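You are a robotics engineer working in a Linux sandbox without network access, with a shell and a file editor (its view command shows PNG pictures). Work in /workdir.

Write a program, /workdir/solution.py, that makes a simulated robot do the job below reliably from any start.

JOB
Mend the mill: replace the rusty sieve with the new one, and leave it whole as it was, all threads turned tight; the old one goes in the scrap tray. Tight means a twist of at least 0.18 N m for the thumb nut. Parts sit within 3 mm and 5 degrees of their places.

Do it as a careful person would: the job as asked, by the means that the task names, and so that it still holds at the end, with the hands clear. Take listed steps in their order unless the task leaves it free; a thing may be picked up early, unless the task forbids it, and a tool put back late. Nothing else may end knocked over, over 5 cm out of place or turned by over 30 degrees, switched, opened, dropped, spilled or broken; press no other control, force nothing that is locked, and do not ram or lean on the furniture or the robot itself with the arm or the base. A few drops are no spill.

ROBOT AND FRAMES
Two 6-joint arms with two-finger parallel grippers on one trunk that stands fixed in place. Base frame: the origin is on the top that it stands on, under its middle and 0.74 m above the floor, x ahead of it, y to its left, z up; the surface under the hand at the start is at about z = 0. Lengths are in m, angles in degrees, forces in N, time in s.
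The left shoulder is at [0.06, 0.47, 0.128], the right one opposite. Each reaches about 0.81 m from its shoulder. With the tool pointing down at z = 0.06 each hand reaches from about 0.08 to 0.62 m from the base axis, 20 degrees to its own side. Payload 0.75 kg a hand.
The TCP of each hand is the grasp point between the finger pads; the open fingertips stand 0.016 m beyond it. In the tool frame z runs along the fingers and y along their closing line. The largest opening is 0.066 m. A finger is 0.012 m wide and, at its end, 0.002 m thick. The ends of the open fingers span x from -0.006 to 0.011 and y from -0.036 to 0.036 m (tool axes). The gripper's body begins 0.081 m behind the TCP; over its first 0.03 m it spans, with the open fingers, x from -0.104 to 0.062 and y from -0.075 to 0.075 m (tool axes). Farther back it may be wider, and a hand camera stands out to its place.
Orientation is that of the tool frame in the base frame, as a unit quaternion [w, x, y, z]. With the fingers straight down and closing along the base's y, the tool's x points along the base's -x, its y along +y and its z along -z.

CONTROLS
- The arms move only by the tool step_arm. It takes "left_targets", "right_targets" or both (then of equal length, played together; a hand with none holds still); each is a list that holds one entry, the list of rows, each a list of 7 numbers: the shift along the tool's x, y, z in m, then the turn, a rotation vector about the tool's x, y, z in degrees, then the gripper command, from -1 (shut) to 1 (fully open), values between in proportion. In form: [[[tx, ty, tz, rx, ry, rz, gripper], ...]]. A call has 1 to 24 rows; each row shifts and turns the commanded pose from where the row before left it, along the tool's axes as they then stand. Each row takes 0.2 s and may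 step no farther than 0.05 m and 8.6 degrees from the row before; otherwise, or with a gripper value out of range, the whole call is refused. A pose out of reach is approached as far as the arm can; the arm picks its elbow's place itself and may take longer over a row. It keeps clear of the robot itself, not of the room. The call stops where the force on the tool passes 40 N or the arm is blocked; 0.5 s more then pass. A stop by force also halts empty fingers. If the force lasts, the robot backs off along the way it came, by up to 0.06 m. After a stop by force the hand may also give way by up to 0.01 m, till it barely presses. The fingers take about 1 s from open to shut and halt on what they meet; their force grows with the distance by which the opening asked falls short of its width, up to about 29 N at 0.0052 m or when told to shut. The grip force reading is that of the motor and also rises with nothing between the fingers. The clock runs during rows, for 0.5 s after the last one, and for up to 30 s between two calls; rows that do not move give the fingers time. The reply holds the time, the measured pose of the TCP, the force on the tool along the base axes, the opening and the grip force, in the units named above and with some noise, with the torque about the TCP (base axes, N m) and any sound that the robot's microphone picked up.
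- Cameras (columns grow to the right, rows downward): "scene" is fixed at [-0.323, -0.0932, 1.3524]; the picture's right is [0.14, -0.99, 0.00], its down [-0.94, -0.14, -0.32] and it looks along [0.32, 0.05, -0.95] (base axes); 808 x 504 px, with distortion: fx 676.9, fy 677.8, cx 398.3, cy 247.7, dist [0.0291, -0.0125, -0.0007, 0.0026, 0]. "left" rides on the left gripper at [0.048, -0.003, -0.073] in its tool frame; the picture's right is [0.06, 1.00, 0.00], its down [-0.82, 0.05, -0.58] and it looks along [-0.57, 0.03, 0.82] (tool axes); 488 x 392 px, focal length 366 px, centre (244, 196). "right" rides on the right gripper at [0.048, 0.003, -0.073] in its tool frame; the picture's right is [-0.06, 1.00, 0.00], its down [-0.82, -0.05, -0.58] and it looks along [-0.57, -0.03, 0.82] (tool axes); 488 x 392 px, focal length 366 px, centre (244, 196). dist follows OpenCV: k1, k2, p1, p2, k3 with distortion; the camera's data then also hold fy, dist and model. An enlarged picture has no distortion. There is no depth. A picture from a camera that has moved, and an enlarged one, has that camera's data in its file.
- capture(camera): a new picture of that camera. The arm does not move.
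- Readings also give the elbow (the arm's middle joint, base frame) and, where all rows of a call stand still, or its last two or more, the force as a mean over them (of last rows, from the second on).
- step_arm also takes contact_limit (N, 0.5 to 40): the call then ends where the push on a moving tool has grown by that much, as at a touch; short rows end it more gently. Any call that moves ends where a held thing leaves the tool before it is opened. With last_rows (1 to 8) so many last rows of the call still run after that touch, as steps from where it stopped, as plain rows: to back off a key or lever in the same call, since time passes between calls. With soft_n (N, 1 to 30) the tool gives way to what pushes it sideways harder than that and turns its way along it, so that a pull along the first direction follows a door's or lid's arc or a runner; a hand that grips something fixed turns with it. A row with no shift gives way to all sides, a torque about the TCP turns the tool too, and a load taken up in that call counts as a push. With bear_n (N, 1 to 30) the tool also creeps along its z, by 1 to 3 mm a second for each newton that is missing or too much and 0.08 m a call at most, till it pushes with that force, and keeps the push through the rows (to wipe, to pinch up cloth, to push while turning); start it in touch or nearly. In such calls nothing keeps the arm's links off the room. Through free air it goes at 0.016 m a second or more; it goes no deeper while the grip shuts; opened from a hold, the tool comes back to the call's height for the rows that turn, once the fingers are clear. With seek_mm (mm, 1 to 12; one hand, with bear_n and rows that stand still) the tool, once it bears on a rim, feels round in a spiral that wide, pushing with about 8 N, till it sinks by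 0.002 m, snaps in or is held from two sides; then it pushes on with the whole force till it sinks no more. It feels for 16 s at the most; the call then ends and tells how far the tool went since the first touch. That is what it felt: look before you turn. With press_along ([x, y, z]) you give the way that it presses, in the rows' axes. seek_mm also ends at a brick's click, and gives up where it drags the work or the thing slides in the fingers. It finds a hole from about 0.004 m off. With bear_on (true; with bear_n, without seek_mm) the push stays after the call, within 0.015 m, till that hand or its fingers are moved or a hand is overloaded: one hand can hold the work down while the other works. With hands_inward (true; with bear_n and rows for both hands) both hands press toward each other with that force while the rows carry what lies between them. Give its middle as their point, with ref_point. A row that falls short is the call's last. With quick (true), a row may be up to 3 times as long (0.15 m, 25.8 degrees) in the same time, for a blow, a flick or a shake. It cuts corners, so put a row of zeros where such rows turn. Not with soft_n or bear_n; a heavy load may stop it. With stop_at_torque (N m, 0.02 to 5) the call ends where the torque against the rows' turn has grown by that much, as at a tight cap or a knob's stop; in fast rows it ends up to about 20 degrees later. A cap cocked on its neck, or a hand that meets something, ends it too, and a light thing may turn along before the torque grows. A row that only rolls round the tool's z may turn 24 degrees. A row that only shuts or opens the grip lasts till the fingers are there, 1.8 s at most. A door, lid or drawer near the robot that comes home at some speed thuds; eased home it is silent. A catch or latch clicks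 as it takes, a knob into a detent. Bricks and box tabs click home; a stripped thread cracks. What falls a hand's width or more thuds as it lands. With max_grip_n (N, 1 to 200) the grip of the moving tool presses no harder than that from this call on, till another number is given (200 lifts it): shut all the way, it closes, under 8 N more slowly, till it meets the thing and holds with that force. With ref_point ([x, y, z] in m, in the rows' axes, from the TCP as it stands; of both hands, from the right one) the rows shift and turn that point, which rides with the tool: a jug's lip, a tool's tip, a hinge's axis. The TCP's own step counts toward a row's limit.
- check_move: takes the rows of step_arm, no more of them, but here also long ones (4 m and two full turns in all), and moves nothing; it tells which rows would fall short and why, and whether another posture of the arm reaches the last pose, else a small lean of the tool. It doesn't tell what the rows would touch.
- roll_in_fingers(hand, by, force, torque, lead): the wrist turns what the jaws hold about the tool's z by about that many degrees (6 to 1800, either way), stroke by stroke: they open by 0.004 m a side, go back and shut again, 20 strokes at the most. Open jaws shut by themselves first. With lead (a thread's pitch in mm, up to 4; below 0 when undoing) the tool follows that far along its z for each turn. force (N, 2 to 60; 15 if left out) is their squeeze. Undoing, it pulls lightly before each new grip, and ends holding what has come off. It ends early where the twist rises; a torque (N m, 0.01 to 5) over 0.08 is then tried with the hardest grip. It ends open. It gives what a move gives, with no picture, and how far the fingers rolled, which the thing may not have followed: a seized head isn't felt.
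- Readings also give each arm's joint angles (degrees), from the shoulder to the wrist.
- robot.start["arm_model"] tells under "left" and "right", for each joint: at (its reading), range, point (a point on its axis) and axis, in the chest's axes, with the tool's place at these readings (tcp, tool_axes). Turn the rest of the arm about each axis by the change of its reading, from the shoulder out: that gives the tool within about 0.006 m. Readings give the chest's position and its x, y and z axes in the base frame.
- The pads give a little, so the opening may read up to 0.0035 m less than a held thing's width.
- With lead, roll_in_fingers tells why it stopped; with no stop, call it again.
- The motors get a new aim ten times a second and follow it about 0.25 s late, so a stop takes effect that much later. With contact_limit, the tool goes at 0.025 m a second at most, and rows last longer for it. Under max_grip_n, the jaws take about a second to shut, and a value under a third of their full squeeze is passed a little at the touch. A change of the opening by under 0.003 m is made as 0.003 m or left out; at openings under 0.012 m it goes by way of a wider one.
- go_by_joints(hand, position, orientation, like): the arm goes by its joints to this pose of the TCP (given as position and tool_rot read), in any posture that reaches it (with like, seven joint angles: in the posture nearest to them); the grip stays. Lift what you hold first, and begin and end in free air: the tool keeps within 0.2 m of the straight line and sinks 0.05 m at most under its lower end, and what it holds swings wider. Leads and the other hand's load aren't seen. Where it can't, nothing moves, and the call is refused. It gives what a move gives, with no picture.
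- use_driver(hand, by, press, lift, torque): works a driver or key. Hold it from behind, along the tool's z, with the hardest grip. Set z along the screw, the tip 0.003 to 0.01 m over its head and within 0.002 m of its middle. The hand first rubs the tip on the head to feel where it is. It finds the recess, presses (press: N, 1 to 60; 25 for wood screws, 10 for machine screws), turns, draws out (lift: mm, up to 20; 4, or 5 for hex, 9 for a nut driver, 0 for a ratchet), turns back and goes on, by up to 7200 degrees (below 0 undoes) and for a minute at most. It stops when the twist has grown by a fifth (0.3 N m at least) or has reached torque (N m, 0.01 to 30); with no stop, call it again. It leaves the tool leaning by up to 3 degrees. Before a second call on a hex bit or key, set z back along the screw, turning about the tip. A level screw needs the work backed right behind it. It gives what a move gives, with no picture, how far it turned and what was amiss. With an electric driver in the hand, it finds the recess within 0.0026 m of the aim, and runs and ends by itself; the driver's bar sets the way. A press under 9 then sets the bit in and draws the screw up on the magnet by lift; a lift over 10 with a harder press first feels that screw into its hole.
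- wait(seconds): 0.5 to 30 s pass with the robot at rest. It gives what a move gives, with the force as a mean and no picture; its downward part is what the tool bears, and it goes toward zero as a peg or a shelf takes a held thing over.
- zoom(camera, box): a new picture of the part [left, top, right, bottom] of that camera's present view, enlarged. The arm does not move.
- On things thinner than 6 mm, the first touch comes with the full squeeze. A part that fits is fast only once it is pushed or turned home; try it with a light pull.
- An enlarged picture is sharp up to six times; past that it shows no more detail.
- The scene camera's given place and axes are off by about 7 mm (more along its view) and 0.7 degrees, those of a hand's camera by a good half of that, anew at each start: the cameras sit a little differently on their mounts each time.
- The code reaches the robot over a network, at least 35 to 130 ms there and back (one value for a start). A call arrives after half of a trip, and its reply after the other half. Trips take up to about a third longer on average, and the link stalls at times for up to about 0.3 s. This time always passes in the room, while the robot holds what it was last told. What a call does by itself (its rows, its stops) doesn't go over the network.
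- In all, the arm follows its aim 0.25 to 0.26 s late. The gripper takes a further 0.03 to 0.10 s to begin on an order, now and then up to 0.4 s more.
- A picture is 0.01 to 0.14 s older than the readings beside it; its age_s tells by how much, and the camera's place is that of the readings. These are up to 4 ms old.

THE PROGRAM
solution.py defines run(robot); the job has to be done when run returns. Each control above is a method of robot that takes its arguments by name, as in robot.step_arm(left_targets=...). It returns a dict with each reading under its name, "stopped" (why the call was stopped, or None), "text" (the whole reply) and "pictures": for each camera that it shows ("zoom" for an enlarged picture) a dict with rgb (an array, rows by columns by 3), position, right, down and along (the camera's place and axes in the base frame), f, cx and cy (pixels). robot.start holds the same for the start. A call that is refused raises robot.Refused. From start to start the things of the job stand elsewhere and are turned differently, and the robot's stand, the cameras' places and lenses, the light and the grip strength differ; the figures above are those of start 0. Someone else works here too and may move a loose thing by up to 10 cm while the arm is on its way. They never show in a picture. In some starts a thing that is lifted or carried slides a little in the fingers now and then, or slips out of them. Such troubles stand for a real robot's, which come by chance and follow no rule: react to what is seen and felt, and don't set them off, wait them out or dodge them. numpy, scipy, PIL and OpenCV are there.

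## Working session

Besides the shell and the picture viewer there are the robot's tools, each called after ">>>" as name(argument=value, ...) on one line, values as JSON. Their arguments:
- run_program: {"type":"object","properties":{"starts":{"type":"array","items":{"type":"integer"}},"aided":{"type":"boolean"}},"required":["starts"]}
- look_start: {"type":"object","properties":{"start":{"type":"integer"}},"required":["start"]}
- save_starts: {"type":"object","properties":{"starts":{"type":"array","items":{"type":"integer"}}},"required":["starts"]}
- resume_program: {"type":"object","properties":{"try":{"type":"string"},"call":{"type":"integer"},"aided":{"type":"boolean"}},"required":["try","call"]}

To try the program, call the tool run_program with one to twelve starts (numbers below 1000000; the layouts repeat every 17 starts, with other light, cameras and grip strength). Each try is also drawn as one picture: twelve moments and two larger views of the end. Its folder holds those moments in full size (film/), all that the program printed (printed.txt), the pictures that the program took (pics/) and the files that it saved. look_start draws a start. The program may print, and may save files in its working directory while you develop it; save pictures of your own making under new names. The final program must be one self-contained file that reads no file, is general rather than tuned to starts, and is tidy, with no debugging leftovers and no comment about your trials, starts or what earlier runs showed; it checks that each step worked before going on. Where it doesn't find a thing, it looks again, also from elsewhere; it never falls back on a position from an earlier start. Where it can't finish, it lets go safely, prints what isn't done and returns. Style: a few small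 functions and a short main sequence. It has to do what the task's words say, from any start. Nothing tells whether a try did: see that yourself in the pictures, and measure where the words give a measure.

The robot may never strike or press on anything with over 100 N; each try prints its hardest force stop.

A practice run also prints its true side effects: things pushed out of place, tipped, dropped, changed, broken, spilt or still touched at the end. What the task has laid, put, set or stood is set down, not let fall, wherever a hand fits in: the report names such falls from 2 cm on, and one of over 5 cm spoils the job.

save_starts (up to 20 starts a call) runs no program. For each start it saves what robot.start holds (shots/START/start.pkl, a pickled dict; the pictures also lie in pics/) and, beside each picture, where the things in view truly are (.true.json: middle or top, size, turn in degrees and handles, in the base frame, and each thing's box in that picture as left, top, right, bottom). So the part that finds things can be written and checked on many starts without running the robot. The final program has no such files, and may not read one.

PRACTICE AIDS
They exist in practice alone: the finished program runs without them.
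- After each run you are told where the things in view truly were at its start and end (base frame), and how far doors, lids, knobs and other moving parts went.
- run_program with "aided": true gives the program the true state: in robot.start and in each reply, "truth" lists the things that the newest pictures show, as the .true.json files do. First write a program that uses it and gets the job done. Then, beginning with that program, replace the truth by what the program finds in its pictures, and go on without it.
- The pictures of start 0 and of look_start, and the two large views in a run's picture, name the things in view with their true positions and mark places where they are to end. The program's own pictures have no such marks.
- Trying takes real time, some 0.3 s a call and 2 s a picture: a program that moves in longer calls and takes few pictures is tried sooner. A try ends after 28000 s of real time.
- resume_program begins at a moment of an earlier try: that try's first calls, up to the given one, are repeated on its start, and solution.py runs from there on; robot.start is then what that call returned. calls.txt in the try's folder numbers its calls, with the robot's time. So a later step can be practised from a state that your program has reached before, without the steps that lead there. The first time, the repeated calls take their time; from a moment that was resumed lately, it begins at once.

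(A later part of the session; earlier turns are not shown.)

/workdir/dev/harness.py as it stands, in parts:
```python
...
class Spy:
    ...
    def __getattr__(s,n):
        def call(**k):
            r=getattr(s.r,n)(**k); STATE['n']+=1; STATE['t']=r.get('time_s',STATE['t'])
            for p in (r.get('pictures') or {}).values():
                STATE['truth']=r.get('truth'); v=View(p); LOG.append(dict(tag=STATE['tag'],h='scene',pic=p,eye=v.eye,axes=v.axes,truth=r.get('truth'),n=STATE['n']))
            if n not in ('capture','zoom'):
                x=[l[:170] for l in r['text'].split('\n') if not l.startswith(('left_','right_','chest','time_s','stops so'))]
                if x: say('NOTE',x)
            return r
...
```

>>> run_program(starts=[0,1,2,8,9,14], aided=true)

```text
start 0: the program ran to its end; ended at 164 s after 141 calls; force stops 0; side effects: none; picture: runs/013_start0/film.png
truly, at the start (base frame, m): food mill bowl middle [0.192, 0.122, 0.046], turned -80.0 degrees; new sieve middle [0.018, -0.193, 0.012], turned -113.0 degrees; paddle crank middle [0.198, 0.06, 0.088], turned -100.0 degrees; thumb nut middle [0.202, 0.073, 0.091], turned -80.0 degrees; rusty sieve middle [0.202, 0.073, 0.048], turned -80.0 degrees; scrap top [0.203, -0.269, 0.004], turned -87.0 degrees; food mill leaflet middle [0.493, 0.033, 0.133], turned -88.0 degrees; scrap tray middle [0.203, -0.269, 0.011], turned -87.0 degrees
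truly, at the end (base frame, m): food mill bowl middle [0.192, 0.124, 0.046], turned -79.0 degrees; new sieve middle [0.018, -0.193, 0.012], turned -113.0 degrees; paddle crank middle [0.198, 0.062, 0.088], turned -99.0 degrees; brass collar middle [0.202, 0.076, 0.076], turned -79.0 degrees; thumb nut middle [0.202, 0.076, 0.096], turned -68.0 degrees; rusty sieve middle [0.202, 0.076, 0.048], turned -79.0 degrees; scrap top [0.203, -0.269, 0.004], turned -87.0 degrees; food mill leaflet middle [0.493, 0.033, 0.133], turned -88.0 degrees; scrap tray middle [0.203, -0.269, 0.011], turned -87.0 degrees

start 1: the program ran to its end; ended at 466 s after 411 calls; force stops 0; side effects: fm sieve is still touched; picture: runs/013_start1/film.png
truly, at the start (base frame, m): food mill bowl middle [0.2, -0.124, 0.046], turned 99.0 degrees; new sieve middle [0.277, 0.17, 0.012], turned 75.0 degrees; paddle crank middle [0.197, -0.062, 0.088], turned 79.0 degrees; thumb nut middle [0.192, -0.076, 0.091], turned 99.0 degrees; rusty sieve middle [0.192, -0.076, 0.048], turned 99.0 degrees; scrap top [0.043, 0.176, 0.004], turned 86.0 degrees; scrap tray middle [0.043, 0.176, 0.011], turned 86.0 degrees
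truly, at the end (base frame, m): food mill bowl middle [0.199, -0.125, 0.046], turned 101.0 degrees; new sieve middle [0.188, -0.08, 0.105], turned 54.0 degrees; paddle crank middle [0.195, -0.242, 0.048], turned 61.0 degrees; brass collar middle [0.253, -0.65, 0.006], turned -22.0 degrees; thumb nut middle [0.271, -0.339, 0.01], turned 71.0 degrees; rusty sieve middle [0.037, 0.175, 0.016], turned 126.0 degrees; scrap top [0.043, 0.176, 0.004], turned 86.0 degrees; scrap tray middle [0.043, 0.176, 0.011], turned 86.0 degrees; food mill leaflet middle [-0.184, -0.159, 0.133], turned 84.0 degrees

start 2: the program ran to its end; ended at 302 s after 271 calls; force stops 0; side effects: none; picture: runs/013_start2/film.png
truly, at the start (base frame, m): food mill bowl middle [0.207, 0.104, 0.046], turned -104.0 degrees; new sieve middle [0.045, -0.201, 0.012], turned -122.0 degrees; paddle crank middle [0.186, 0.046, 0.088], turned -124.0 degrees; thumb nut middle [0.195, 0.056, 0.091], turned -104.0 degrees; rusty sieve middle [0.195, 0.056, 0.048], turned -104.0 degrees; scrap top [0.243, -0.245, 0.004], turned -73.0 degrees; food mill leaflet middle [0.464, 0.045, 0.133], turned -93.0 degrees; scrap tray middle [0.243, -0.245, 0.011], turned -73.0 degrees
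truly, at the end (base frame, m): food mill bowl middle [0.206, 0.102, 0.046], turned -103.0 degrees; new sieve middle [0.045, -0.201, 0.012], turned -122.0 degrees; paddle crank middle [0.186, 0.043, 0.088], turned -123.0 degrees; thumb nut middle [0.296, 0.539, 0.01], turned -1.0 degrees; rusty sieve middle [0.195, 0.054, 0.048], turned -103.0 degrees; scrap top [0.243, -0.245, 0.004], turned -73.0 degrees; scrap tray middle [0.243, -0.245, 0.011], turned -73.0 degrees; food mill leaflet middle [0.464, 0.045, 0.133], turned -93.0 degrees

start 8: the program ran to its end; ended at 91 s after 91 calls; force stops 0; side effects: none; picture: runs/013_start8/film.png
truly, at the start (base frame, m): food mill bowl middle [0.189, 0.027, 0.046], turned -94.0 degrees; new sieve middle [0.028, -0.201, 0.012], turned -95.0 degrees; paddle crank middle [0.179, -0.034, 0.088], turned -114.0 degrees; thumb nut middle [0.186, -0.022, 0.091], turned -94.0 degrees; rusty sieve middle [0.186, -0.022, 0.048], turned -94.0 degrees; scrap top [0.217, -0.237, 0.004], turned -81.0 degrees; canning jar middle [0.54, 0.47, 0.059], turned -76.0 degrees; canning jar middle [0.51, 0.58, 0.059], turned -101.0 degrees; scrap tray middle [0.217, -0.237, 0.011], turned -81.0 degrees; food mill leaflet middle [0.494, -0.067, 0.133], turned -95.0 degrees
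truly, at the end (base frame, m): food mill bowl middle [0.191, 0.03, 0.046], turned -91.0 degrees; new sieve middle [0.028, -0.201, 0.012], turned -95.0 degrees; paddle crank middle [0.184, -0.032, 0.088], turned -111.0 degrees; brass collar middle [0.19, -0.02, 0.076], turned -91.0 degrees; thumb nut middle [0.191, -0.019, 0.093], turned -110.0 degrees; rusty sieve middle [0.191, -0.019, 0.048], turned -91.0 degrees; scrap top [0.217, -0.237, 0.004], turned -81.0 degrees; scrap tray middle [0.217, -0.237, 0.011], turned -81.0 degrees; food mill leaflet middle [0.494, -0.067, 0.133], turned -95.0 degrees; canning jar middle [0.51, 0.58, 0.059], turned -101.0 degrees; canning jar middle [0.54, 0.47, 0.059], turned -76.0 degrees

start 9: the program ran to its end; ended at 117 s after 113 calls; force stops 0; side effects: none; picture: runs/013_start9/film.png
truly, at the start (base frame, m): food mill bowl middle [0.18, 0.14, 0.046], turned -83.0 degrees; new sieve middle [0.012, -0.18, 0.012], turned -96.0 degrees; paddle crank middle [0.182, 0.078, 0.088], turned -103.0 degrees; brass collar middle [0.187, 0.091, 0.076], turned -83.0 degrees; thumb nut middle [0.187, 0.091, 0.091], turned -83.0 degrees; rusty sieve middle [0.187, 0.091, 0.048], turned -83.0 degrees; scrap top [0.219, -0.243, 0.004], turned -113.0 degrees; food mill leaflet middle [0.468, 0.115, 0.133], turned -93.0 degrees; scrap tray middle [0.219, -0.243, 0.011], turned -113.0 degrees; canning jar middle [0.54, 0.47, 0.059], turned -76.0 degrees
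truly, at the end (base frame, m): food mill bowl middle [0.18, 0.141, 0.046], turned -83.0 degrees; new sieve middle [0.012, -0.18, 0.012], turned -96.0 degrees; paddle crank middle [0.182, 0.078, 0.088], turned -103.0 degrees; brass collar middle [0.187, 0.092, 0.076], turned -83.0 degrees; thumb nut middle [0.187, 0.092, 0.093], turned 100.0 degrees; rusty sieve middle [0.187, 0.092, 0.048], turned -83.0 degrees; scrap top [0.219, -0.243, 0.004], turned -113.0 degrees; food mill leaflet middle [0.468, 0.115, 0.133], turned -93.0 degrees; scrap tray middle [0.219, -0.243, 0.011], turned -113.0 degrees

start 14: the program ran to its end; ended at 166 s after 150 calls; force stops 0; side effects: none; picture: runs/013_start14/film.png
truly, at the start (base frame, m): food mill bowl middle [0.201, -0.067, 0.046], turned -99.0 degrees; new sieve middle [-0.006, -0.271, 0.012], turned -88.0 degrees; paddle crank middle [0.187, -0.127, 0.088], turned -119.0 degrees; thumb nut middle [0.195, -0.116, 0.091], turned -99.0 degrees; rusty sieve middle [0.195, -0.116, 0.048], turned -99.0 degrees; scrap top [0.225, -0.345, 0.004], turned -70.0 degrees; scrap tray middle [0.225, -0.345, 0.011], turned -70.0 degrees; canning jar middle [0.51, 0.48, 0.059], turned -101.0 degrees; canning jar middle [0.54, 0.37, 0.059], turned -76.0 degrees
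truly, at the end (base frame, m): food mill bowl middle [0.201, -0.071, 0.046], turned -99.0 degrees; new sieve middle [-0.006, -0.271, 0.012], turned -88.0 degrees; paddle crank middle [0.185, -0.132, 0.088], turned -119.0 degrees; brass collar middle [0.194, -0.12, 0.076], turned -99.0 degrees; thumb nut middle [0.194, -0.12, 0.096], turned -114.0 degrees; rusty sieve middle [0.194, -0.12, 0.048], turned -99.0 degrees; scrap top [0.225, -0.345, 0.004], turned -70.0 degrees; scrap tray middle [0.225, -0.345, 0.011], turned -70.0 degrees; canning jar middle [0.51, 0.48, 0.059], turned -101.0 degrees; food mill leaflet middle [0.452, 0.05, 0.133], turned -88.0 degrees; canning jar middle [0.54, 0.37, 0.059], turned -76.0 degrees
```

```bash
cd /workdir; for d in runs/013_*; do echo == $d; grep -E -B3 'FAILED|END' $d/printed.txt | cut -c1-250; grep -A12 CRASH $d/printed.txt | grep -E 'Error|Refused'; done
```

```text
== runs/013_start0
 162.4 #140 . . . NOTE ["left joints allow a turn about the tool's z of: [150.0, -190.0]"]
 163.4 #141 . . . NOTE ["left joints allow a turn about the tool's z of: [150.0, -190.0]"]
 163.4 #141 . . < sink left [206.6  73.8 107.6] = None 0.3,-1.4,1.7|-3,2 1.0,-0.1,-4.4|-1,4
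 163.4 #141 . . FAILED the left hand does not get to its place
== runs/013_start1
 464.6 #410 . < rise left 0.015 = None -0.3,1.1,-8.2|-13,-8 -0.2,-0.2,4.7|-11,-8
 466.2 #411 . . NOTE ["left joints allow a turn about the tool's z of: [170.0, -170.0]"]
 466.2 #411 . < sink left [193.4 -81.2 119.3] = None 0.6,-2.7,-1.3|-7,4
 466.2 #411 . FAILED the left hand does not get to its place
 466.2 #411 CRASH Traceback (most recent call last):
  File "solution.py", line 974, in run
    try: _run(Spy(robot)); say('END')
== runs/013_start14
 165.2 #149 . . . NOTE ["right joints allow a turn about the tool's z of: [10.0, -340.0]"]
 166.0 #150 . . . NOTE ["right joints allow a turn about the tool's z of: [10.0, -340.0]"]
 166.0 #150 . . < sink right [ 194.5 -114.5  108.1] = None 1.4,2.9,4.8|1,5 0.9,1.3,2.7|3,3 -0.4,-1.9,-1.0|2,-1
 166.0 #150 . . FAILED the right hand does not get to its place
== runs/013_start2
 301.8 #270 . . < find_in mill -0.001105 = Fit([206.2  61.2  -0.6] tilt 0.4 q 0.86 seen 0.75) pic 45 true [206 102   0] yaw -103.0 tilt 0
 301.8 #270 . < locate left mill = [206.7  61.1  -0.6]
 301.8 #270 . > knob_bearing left [206.7  61.1  39.4]
 301.8 #271 . . FAILED the crank's knob is not in view
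 301.8 #271 CRASH Traceback (most recent call last):
  File "solution.py", line 974, in run
    try: _run(Spy(robot)); say('END')
== runs/013_start8
  89.8 #90 . . . NOTE ["right joints allow a turn about the tool's z of: [10.0, -330.0]"]
  90.6 #91 . . . NOTE ["right joints allow a turn about the tool's z of: [10.0, -330.0]"]
  90.6 #91 . . < sink right [193.2 -19.5 103.7] = None 1.2,3.5,4.6|1,4 0.2,-0.1,-3.1|-2,5
  90.6 #91 . . FAILED the right hand does not get to its place
== runs/013_start9
 115.7 #112 . . . NOTE ["left joints allow a turn about the tool's z of: [150.0, -190.0]"]
 116.7 #113 . . . NOTE ["left joints allow a turn about the tool's z of: [150.0, -190.0]"]
 116.7 #113 . . < sink left [190.2  90.6 104.3] = None 0.7,-1.8,1.0|-3,2 0.0,-0.4,-4.5|-2,3
 116.7 #113 . . FAILED the left hand does not get to its place
```

```bash
cd /workdir; sed -i "s/('left_','right_','chest'/('left','right','chest'/" dev/harness.py; grep -v -E 'NOTE|< roll|^ *$' runs/013_start1/printed.txt | cut -c1-230 | awk '!(/meet_nut|fit_thing thumb/ && NR>36 && NR<70)' | head -150
```

```text
   0.0 #0 > get_ready 
   3.0 #2 . < find_camera left = True [-0.2 -3.2 -1.7]
   5.6 #4 . < find_camera right = True [-1.6 -4.5  2.2]
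   5.6 #4 . > search mill
   5.6 #5 . . < find_in mill 0 = Fit([200.1 -71.7  -2.6] tilt 0.3 q 0.97 seen 1.00) pic 2 true [ 200 -124    0] yaw 99.0 tilt 0
   5.6 #5 . > search new sieve
   5.6 #6 . . < find_in new sieve 0 = Fit([288.9 164.9  13. ] tilt 0.3 q 0.93 seen 1.00) pic 3 true [277 170   0] yaw 75.0 tilt 0
   5.6 #6 . > search scrap tray
   5.6 #7 . . < find_in scrap tray 0 = Fit([ 54.2 178.2   0. ] tilt 0.0 q 1.00 seen 1.00) pic 4 true [ 43 176   0] yaw 86.0 tilt 0
   5.6 #7 . > handle_bearing 
   5.6 #8 . . < find_in mill 0 = Fit([199.6 -71.7  -2.3] tilt 0.0 q 0.98 seen 1.00) pic 5 true [ 200 -124    0] yaw 99.0 tilt 0
   5.6 #8 . < handle_bearing  = -57.26
   5.6 #8 . > survey right
   5.6 #8 . . > locate right mill
   9.8 #11 . . . < find_in mill 0 = Fit([188.4 -80.1  -0.8] tilt 1.1 q 0.93 seen 0.98) pic 6 true [ 200 -124    0] yaw 99.0 tilt 0
   9.8 #11 . . < locate right mill = [190.  -79.6  -0.8]
  11.1 #13 . . < fit_thing mill [190.  -79.6  -0. ] = Fit([189.6 -79.5  -0.9] tilt 1.2 q 0.89 seen 0.85) pic 7 true [ 200 -124    0] yaw 99.0 tilt 0
  11.1 #13 . . < find_in mill -0 = Fit([189.6 -79.5  -0.9] tilt 1.2 q 0.89 seen 0.85) pic 7 true [ 200 -124    0] yaw 99.0 tilt 0
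  12.2 #15 . . < fit_thing mill [197.4 -77.    0.1] = Fit([197.3 -76.4  -0.2] tilt 0.2 q 0.84 seen 0.82) pic 8 true [ 200 -124    0] yaw 99.0 tilt 0
  12.2 #15 . . < find_in mill 0.0001019 = Fit([197.3 -76.4  -0.1] tilt 0.2 q 0.84 seen 0.82) pic 8 true [ 200 -124    0] yaw 99.0 tilt 0
  14.2 #17 . . < fit_thing mill [197.5 -76.3  -0.2] = Fit([198.8 -76.3   0.3] tilt 0.3 q 0.89 seen 0.83) pic 9 true [ 200 -124    0] yaw 99.0 tilt 0
  14.2 #17 . . < find_in mill -0.0001606 = Fit([198.8 -76.3   0.3] tilt 0.3 q 0.89 seen 0.83) pic 9 true [ 200 -124    0] yaw 99.0 tilt 0
  15.9 #19 . . < fit_thing mill [197.6 -75.   -0.2] = Fit([198.9 -76.1  -0.2] tilt 0.5 q 0.94 seen 0.71) pic 10 true [ 200 -124    0] yaw 99.0 tilt 0
  15.9 #19 . . < find_in mill -0.0001776 = Fit([198.9 -76.1  -0.2] tilt 0.5 q 0.94 seen 0.71) pic 10 true [ 200 -124    0] yaw 99.0 tilt 0
  18.8 #21 . . < fit_thing mill [196.7 -75.3  -0.3] = Fit([196.1 -75.1  -0.2] tilt 0.2 q 0.87 seen 0.74) pic 11 true [ 200 -124    0] yaw 99.0 tilt 0
  18.8 #21 . . < find_in mill -0.0003042 = Fit([196.  -75.1  -0.2] tilt 0.2 q 0.87 seen 0.74) pic 11 true [ 200 -124    0] yaw 99.0 tilt 0
  20.7 #24 . . < fit_thing mill [196.8 -75.1  -0.3] = Fit([196.5 -75.   -0.8] tilt 0.2 q 0.90 seen 0.60) pic 12 true [ 200 -124    0] yaw 99.0 tilt 0
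  20.7 #24 . . < find_in mill -0.000271 = None pic 12 true [ 200 -124    0] yaw 99.0 tilt 0
  20.7 #24 . > locate right mill
  23.1 #27 . . < find_in mill -0.0003112 = Fit([196.2 -75.4  -0.5] tilt 0.2 q 0.94 seen 0.99) pic 13 true [ 200 -124    0] yaw 99.0 tilt 0
  23.1 #27 . < locate right mill = [196.5 -75.3  -0.5]
  23.1 #27 . > knob_bearing right [196.5 -75.3  39.5]
  23.1 #28 . < knob_bearing right [196.5 -75.3  39.5] = 78.21
  23.1 #28 . > choose_spots right
  33.8 #42 . < choose_spots right = None {'crank': '[ 190.  -255.    -0.3]', 'brass collar': '[ 255.  -650.    -0.3]', 'thumb nut': '[ 275.  -340.    -0.3]'}
  33.8 #42 > unscrew right
  33.8 #42 . . > locate right mill
  38.4 #45 . . . < find_in mill -0.0003112 = Fit([196.2 -75.5  -0.3] tilt 0.2 q 0.94 seen 1.00) pic 22 true [ 200 -124    0] yaw 99.0 tilt 0
  38.4 #45 . . < locate right mill = [196.4 -75.4  -0.3]
  51.5 #56 . . < sink right [195.6 -76.  102.5] = None 1.9,0.8,22.0|4,5 1.6,-0.2,13.3|6,6 0.8,-0.4,6.1|6,6 -0.1,-0.4,3.5|6,6 0.3,0.5,1.5|6,6 -0.0,-0.1,-0.4|6,7
  71.5 #72 . . < rise right 0.015 = None -0.4,-2.7,-9.1|-9,-6 0.4,0.3,1.4|-10,-8
  72.8 #73 . . < sink right [194.7 -76.  103.7] = None -0.2,1.3,-3.0|-7,1
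  75.2 #75 . . < rise right 0.015 = None -0.7,-2.1,-11.0|-15,-9 -0.2,-0.2,1.5|-14,-9
  79.2 #79 . . < sink right [194.7 -76.  103.7] = None 0.2,4.0,4.2|0,4 0.6,2.2,2.8|4,3 0.2,0.2,2.5|5,3 -0.0,-0.6,0.8|6,6
  90.3 #88 . . < rise right 0.015 = None 0.2,-1.5,-8.4|-8,-6 0.2,-0.6,-1.0|-11,-7
  91.8 #89 . . < sink right [194.9 -76.1 104.2] = None 0.5,0.4,-0.7|-5,2
 102.9 #98 . . < rise right 0.015 = None 0.1,-1.2,-7.4|-7,-7 0.3,0.2,-0.2|-10,-7
 105.8 #101 . . < sink right [194.8 -76.  105. ] = None 0.1,2.3,5.2|3,5 -0.6,-0.5,2.5|3,-1 -0.6,-0.7,0.6|3,0
 159.9 #145 . . < rise right 0.015 = None 0.1,-1.4,-7.8|-8,-6 0.3,-0.4,-0.9|-11,-6
 161.3 #146 . . < sink right [194.8 -76.  108.6] = None 1.1,1.4,-0.8|-3,3
 163.6 #148 . . < rise right 0.015 = None -0.6,-1.7,-12.0|-12,-8 -0.4,0.0,-1.9|-14,-8
 166.1 #150 . . < sink right [194.8 -76.  108.6] = None 1.0,2.6,1.0|-2,3 0.1,0.7,-5.4|-2,4
 168.5 #152 . . < rise right 0.015 = None -1.0,-2.6,-12.6|-13,-7 -0.0,-0.6,-2.1|-14,-8
 170.0 #153 . . < sink right [194.8 -76.  108.6] = None 0.8,2.9,-0.3|-1,4
 172.3 #155 . . < rise right 0.015 = None -1.2,-2.6,-11.3|-11,-7 -0.0,0.4,0.2|-12,-7
 175.7 #158 . . < sink right [194.8 -76.  108.6] = None 1.0,3.7,3.9|-1,4 0.2,2.0,1.3|2,1 -0.4,0.1,-1.2|2,6
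 175.7 #158 . < meet_nut right -90 0.08752 = 0.08795
 184.1 #165 . . < fit_thing thumb nut [194.8 -76.   87.6] = Fit([194.7 -76.1  88.3] tilt 0.3 q 0.82 seen 1.00) pic 34 true [192 -76  89] yaw -69.0 tilt 0
 186.8 #167 . . < rise right 0.015 = None -0.1,-3.1,-9.6|-10,-6 0.8,-0.6,1.5|-10,-7
 189.9 #170 . . < sink right [194.6 -76.  109.3] = None 0.7,1.7,2.8|-1,4 0.0,1.3,1.1|3,5 -0.1,1.0,0.7|4,5
 192.2 #172 . . < rise right 0.015 = None -1.1,-3.7,-6.4|-6,-5 -0.0,-0.6,2.9|-5,-5
 194.6 #174 . . < sink right [194.6 -76.  109.3] = None 0.6,3.2,8.1|2,5 -0.2,-0.1,0.8|-0,5
 194.6 #174 . < meet_nut right -90 0.08795 = 0.08856
 203.1 #181 . . < fit_thing thumb nut [194.6 -76.   88.3] = Fit([194.5 -76.2  88.8] tilt 0.3 q 0.85 seen 1.00) pic 35 true [192 -76  89] yaw 112.0 tilt 0
 203.1 #181 . < meet_nut right -90 0.08856 = 0.08914
 211.6 #188 . . < fit_thing thumb nut [194.5 -76.1  88.8] = Fit([194.4 -76.   88.9] tilt 0.3 q 0.85 seen 1.00) pic 36 true [191 -76  89] yaw -69.0 tilt 0
 211.6 #188 . < meet_nut right -90 0.08914 = 0.08922
 220.5 #195 . . < fit_thing thumb nut [194.4 -75.9  88.9] = Fit([194.6 -76.1  89. ] tilt 0.3 q 0.92 seen 1.00) pic 37 true [191 -76  89] yaw 111.0 tilt 0
 220.5 #195 . < meet_nut right -90 0.08922 = 0.08929
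 224.2 #198 . < rise right 0.02 = None -0.2,-2.7,-14.5|-9,-6 -0.0,-0.4,-4.5|-11,-7 0.3,0.5,1.2|-12,-7
 224.2 #198 > pick right thumb nut
 224.2 #198 . > locate right mill
 231.8 #203 . . < find_in mill -0.0003112 = Fit([196.  -75.6  -0.3] tilt 0.2 q 0.91 seen 0.99) pic 38 true [ 200 -124    0] yaw 99.0 tilt 0
 231.8 #203 . < locate right mill = [196.3 -75.4  -0.3]
 235.4 #207 . < fit_thing thumb nut [196.3 -75.4  89.2] = Fit([196.  -75.4  89. ] tilt 0.2 q 0.86 seen 1.00) pic 39 true [191 -76  89] yaw 111.0 tilt 0
 240.4 #212 . < sink right [196.  -75.4 110. ] = None 0.8,-0.7,22.5|4,6 0.8,-0.6,11.3|4,6 0.8,0.8,5.4|4,6 -0.3,0.1,2.5|4,6 -0.6,-0.4,0.2|4,6
 244.1 #215 . < rise right 0.0137 = None -1.0,-2.3,-8.2|-10,-7 -0.1,-0.5,0.6|-11,-7
 244.1 #215 > set_down right [ 275.  -340.    -0.3]
 249.2 #219 . < fit_thing thumb nut [ 277.6 -340.1   48.7] = Fit([ 277.4 -340.2   48.5] tilt 0.9 q 0.99 seen 0.63) pic 40 true [ 273 -340   49] yaw 71.0 tilt 1
 249.2 #219 . hold [-0.6 -0.  19.9] -> [-0.4  0.  20.1] w 0.0307
 256.9 #227 . < sink right [ 274.7 -340.2   19.8] = None 0.9,0.5,36.0|4,6 -0.4,0.1,24.1|4,6 0.5,0.4,12.2|4,7 -0.4,0.0,5.8|4,7 0.3,0.4,2.8|3,8 0.4,0.6,0.4|3,7 -0.1,0.1,-1.0|4,17 0.3,0.4,-0.9|6,22
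 256.9 #227 . > let_go right thumb nut
 262.0 #231 . . < rise right 0.02 = None -6.6,-3.2,-11.6|-7,-11 -3.0,-1.6,0.4|-7,-10
 262.0 #231 > pick right brass collar
 262.0 #231 . > locate right mill
 267.1 #235 . . < find_in mill -0.0003112 = Fit([196.2 -75.7  -0.4] tilt 0.2 q 0.92 seen 1.00) pic 41 true [ 200 -124    0] yaw 99.0 tilt 0
 267.1 #235 . < locate right mill = [196.4 -75.5  -0.4]
 271.2 #239 . < fit_thing brass collar [196.4 -75.5  69.6] = Fit([196.5 -74.9  70.1] tilt 0.1 q 0.91 seen 1.00) pic 42 true [192 -75  70] yaw 99.0 tilt 1
 276.9 #245 . < sink right [197.3 -72.5  90.1] = None 0.3,-1.6,21.1|4,6 1.1,0.2,11.2|4,6 1.1,0.1,5.4|4,6 0.3,0.2,2.9|4,7 -0.2,0.2,1.0|4,8 -0.2,0.5,-0.1|4,6
 282.9 #250 . < rise right 0.03263 = None -0.7,-2.0,-27.7|-10,-8 -0.4,-1.7,-18.9|-13,-9 -0.1,-0.5,-10.0|-16,-9 0.2,0.5,2.4|-16,-9
 282.9 #250 > set_down right [ 255.  -650.    -0.3]
 290.0 #254 . < fit_thing brass collar [ 257.8 -647.7   43.9] = Fit([ 256.7 -646.8   43.7] tilt 1.4 q 0.90 seen 0.68) pic 43 true [ 254 -646   43] yaw -22.0 tilt 1
 290.0 #254 . hold [ 2.3 -0.  19.6] -> [ 3.8 -0.1 19.8] w 0.0213
 296.2 #260 . < sink right [ 257.8 -652.6   19.5] = None 1.5,2.5,28.7|-0,6 2.0,0.9,13.5|-0,7 -0.4,0.1,3.3|-0,6 0.3,-0.5,0.0|2,18 0.4,-0.8,-1.0|4,25 0.9,-1.3,-1.3|6,27
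 296.2 #260 . > let_go right brass collar
 302.5 #265 . . < rise right 0.02 = None -6.4,6.4,-16.3|-11,-10 -2.2,2.5,-4.5|-12,-11 0.2,0.1,1.9|-12,-10
 302.5 #265 > pick right crank
 302.5 #265 . > locate right mill
 310.0 #269 . . < find_in mill -0.0003112 = Fit([194.7 -76.7  -0.3] tilt 0.2 q 0.93 seen 1.00) pic 44 true [ 200 -125    0] yaw 100.0 tilt 0
 310.0 #269 . < locate right mill = [194.9 -76.6  -0.3]
 310.0 #269 . > knob_bearing right [194.9 -76.6  39.7]
 310.0 #270 . < knob_bearing right [194.9 -76.6  39.7] = 79.19
 313.9 #274 . < fit_thing crank [194.9 -76.6  39.7] = Fit([194.6 -77.1  42.1] tilt 0.2 q 0.90 seen 1.00) pic 46 true [195 -63  38] yaw 80.0 tilt 1
 318.8 #279 . < sink right [195.1 -74.6  79.1] = None 1.1,0.4,20.5|5,6 0.6,-0.6,10.7|5,6 0.4,-0.5,5.5|6,6 1.0,0.5,1.4|4,5 0.6,-0.1,0.1|4,6
 327.9 #287 . < rise right 0.06059 = None -2.5,-2.8,-56.1|-10,-8 -1.7,-1.9,-47.5|-14,-8 -1.6,-1.1,-38.2|-16,-10 0.0,1.6,-28.6|-19,-11 0.6,1.0,-15.8|-18,-11 0.9,-0.1,-3.2|-18,-10 0.9,0.6,1.6|-18,-10
 327.9 #287 > set_down right [ 190.  -255.    -0.3]
 331.8 #291 . < fit_thing crank [ 191.5 -254.3   47.8] = Fit([ 191.2 -255.1   47.4] tilt 0.4 q 0.97 seen 0.76) pic 47 true [ 195 -243   44] yaw 61.0 tilt 0
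 331.8 #291 . hold [ 2.5 -0.  35.8] -> [ 3.4 -0.1 36.2] w 0.0313
 337.9 #297 . < sink right [ 191.6 -252.    35.9] = None 1.0,-0.0,35.3|3,6 0.8,-0.3,23.3|3,6 -0.3,0.0,11.3|3,6 0.6,0.4,5.3|3,7 0.4,0.3,2.9|3,8 0.4,0.3,2.5|5,22
 337.9 #297 . > let_go right crank
 343.4 #301 . . < rise right 0.02 = None -4.1,-5.8,-12.0|-7,-10 -1.6,-1.4,-0.9|-8,-11
 346.9 #303 > survey left
 346.9 #303 . > locate left mill
 351.4 #306 . . < find_in mill 0 = Fit([198.4 -61.6  -6.3] tilt 2.9 q 0.85 seen 0.93) pic 48 true [ 199 -126    0] yaw 102.0 tilt 0
 351.4 #306 . < locate left mill = [197.8 -65.8  -6.4]
 352.7 #308 . < fit_thing mill [197.8 -65.8  -0. ] = Fit([198.1 -64.5  -6.9] tilt 2.8 q 0.85 seen 0.84) pic 49 true [ 199 -126    0] yaw 102.0 tilt 0
 352.7 #308 . < find_in mill -0 = None pic 49 true [ 199 -126    0] yaw 102.0 tilt 0
 353.8 #310 . < fit_thing mill [193.8 -82.8   0.1] = Fit([194.1 -83.3   0.7] tilt 0.4 q 0.85 seen 0.81) pic 50 true [ 199 -126    0] yaw 102.0 tilt 0
 353.8 #310 . < find_in mill 8.751e-05 = Fit([194.1 -83.3   0.7] tilt 0.4 q 0.84 seen 0.81) pic 50 true [ 199 -126    0] yaw 102.0 tilt 0
 355.7 #312 . < fit_thing mill [191.6 -81.8   0. ] = Fit([190.2 -81.9  -0.3] tilt 0.4 q 0.92 seen 0.83) pic 51 true [ 199 -126    0] yaw 102.0 tilt 0
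 355.7 #312 . < find_in mill 3.806e-05 = Fit([190.1 -81.9  -0.2] tilt 0.5 q 0.91 seen 0.83) pic 51 true [ 199 -126    0] yaw 102.0 tilt 0
 357.4 #314 . < fit_thing mill [192.9 -80.7   0.1] = Fit([192.2 -80.7   0.2] tilt 0.2 q 0.93 seen 0.61) pic 52 true [ 199 -126    0] yaw 102.0 tilt 0
 357.4 #314 . < find_in mill 0.0001038 = Fit([192.1 -80.8   0.4] tilt 0.4 q 0.94 seen 0.61) pic 52 true [ 199 -126    0] yaw 102.0 tilt 0
 360.3 #316 . < fit_thing mill [193.7 -80.6  -0.1] = Fit([194.2 -80.4  -0. ] tilt 0.3 q 0.94 seen 0.74) pic 53 true [ 199 -126    0] yaw 102.0 tilt 0
 360.3 #316 . < find_in mill -8.919e-05 = Fit([194.2 -80.5  -0.1] tilt 0.3 q 0.94 seen 0.74) pic 53 true [ 199 -126    0] yaw 102.0 tilt 0
 362.0 #319 . < fit_thing mill [193.5 -80.8   0. ] = Fit([194.5 -80.7  -0. ] tilt 0.2 q 0.96 seen 0.68) pic 54 true [ 199 -126    0] yaw 102.0 tilt 0
 362.0 #319 . < find_in mill 4.024e-05 = None pic 54 true [ 199 -126    0] yaw 102.0 tilt 0
 362.0 #319 > locate left scrap tray
 365.9 #322 . < find_in scrap tray 3.651e-05 = Fit([ 43.6 175.8   0. ] tilt 0.0 q 1.00 seen 1.00) pic 55 true [ 43 176   0] yaw 86.0 tilt 0
 365.9 #322 < locate left scrap tray = [ 43.6 175.8   0. ]
 365.9 #322 > pick left rusty sieve
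 365.9 #322 . > locate left mill
 369.3 #325 . . < find_in mill 3.651e-05 = Fit([193.5 -80.7   0.7] tilt 0.1 q 0.79 seen 0.92) pic 56 true [ 199 -126    0] yaw 102.0 tilt 0
 369.3 #325 . < locate left mill = [193.4 -80.8   0.7]
 373.7 #329 . < fit_thing rusty sieve [193.4 -80.8  36.7] = Fit([194.2 -80.2  36.3] tilt 0.3 q 0.72 seen 0.59) pic 57 true [188 -79  36] yaw 102.0 tilt 0
 376.5 #331 . < sink left [194.8 -82.6  62.3] = None -0.5,-1.4,3.4|-6,3 0.7,-0.2,-4.2|-3,4
 378.8 #333 . < rise left 0.015 = None -0.8,3.4,-15.0|-15,-6 0.1,-0.5,-0.1|-12,-6
 382.7 #337 . < sink left [194.8 -82.6  62.3] = None 1.8,-3.2,3.9|1,4 1.4,-1.9,3.0|4,3 1.8,0.6,1.9|5,1 0.8,1.3,0.3|6,4
 385.2 #339 . < rise left 0.015 = None -1.6,1.7,-6.6|-6,-5 -1.2,0.2,2.4|-6,-4
 387.6 #341 . < sink left [194.8 -82.6  62.3] = None -0.3,-2.0,3.7|-2,3 -0.6,-0.1,-4.3|-3,3
 389.9 #343 . < rise left 0.015 = None -1.1,3.6,-14.7|-14,-6 -0.3,0.4,-1.2|-13,-6
 392.4 #345 . < sink left [194.8 -82.6  62.3] = None 0.5,-3.8,5.3|3,5 0.1,-0.4,-0.4|0,5
 401.7 #353 . < rise left 0.06675 = None -0.2,2.0,-62.8|-11,-8 0.0,1.2,-50.9|-11,-6 -0.1,0.8,-41.6|-14,-7 -0.1,0.4,-31.3|-15,-8 -0.1,0.0,-19.2|-15,-9 0.5,-1.6,-6.1|-14,-8 -0.1,-0.3,-2.2|-18,-10
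 401.7 #353 > set_down left [ 43.6 175.8   4. ]
 406.6 #357 . < fit_thing rusty sieve [ 44.8 172.2  53.2] = Fit([ 45.  172.1  53.1] tilt 0.8 q 0.74 seen 0.46) pic 58 true [ 39 173  53] yaw 126.0 tilt 1
 406.6 #357 . hold [ 7.4  0.  24.6] -> [ 7.2  0.1 24.8] w 0.0202
 415.1 #366 . < sink left [ 45.1 173.8  29.7] = None 1.4,-2.8,36.4|3,6 0.6,-0.7,25.3|4,6 0.1,-0.1,12.6|4,6 0.1,-1.0,6.5|4,6 0.5,0.2,3.4|4,6 -0.1,0.3,1.9|4,7 -0.3,-0.2,0.1|5,7 -0.1,-0.5,-1.0|5,9 -0.2,-0.8,-1.3|7,21
 415.1 #366 . > let_go left rusty sieve
 419.3 #370 . . < rise left 0.02 = None 0.8,6.9,-13.3|-8,-11 0.2,3.8,-2.1|-9,-11
 419.3 #370 > locate left rusty sieve
```

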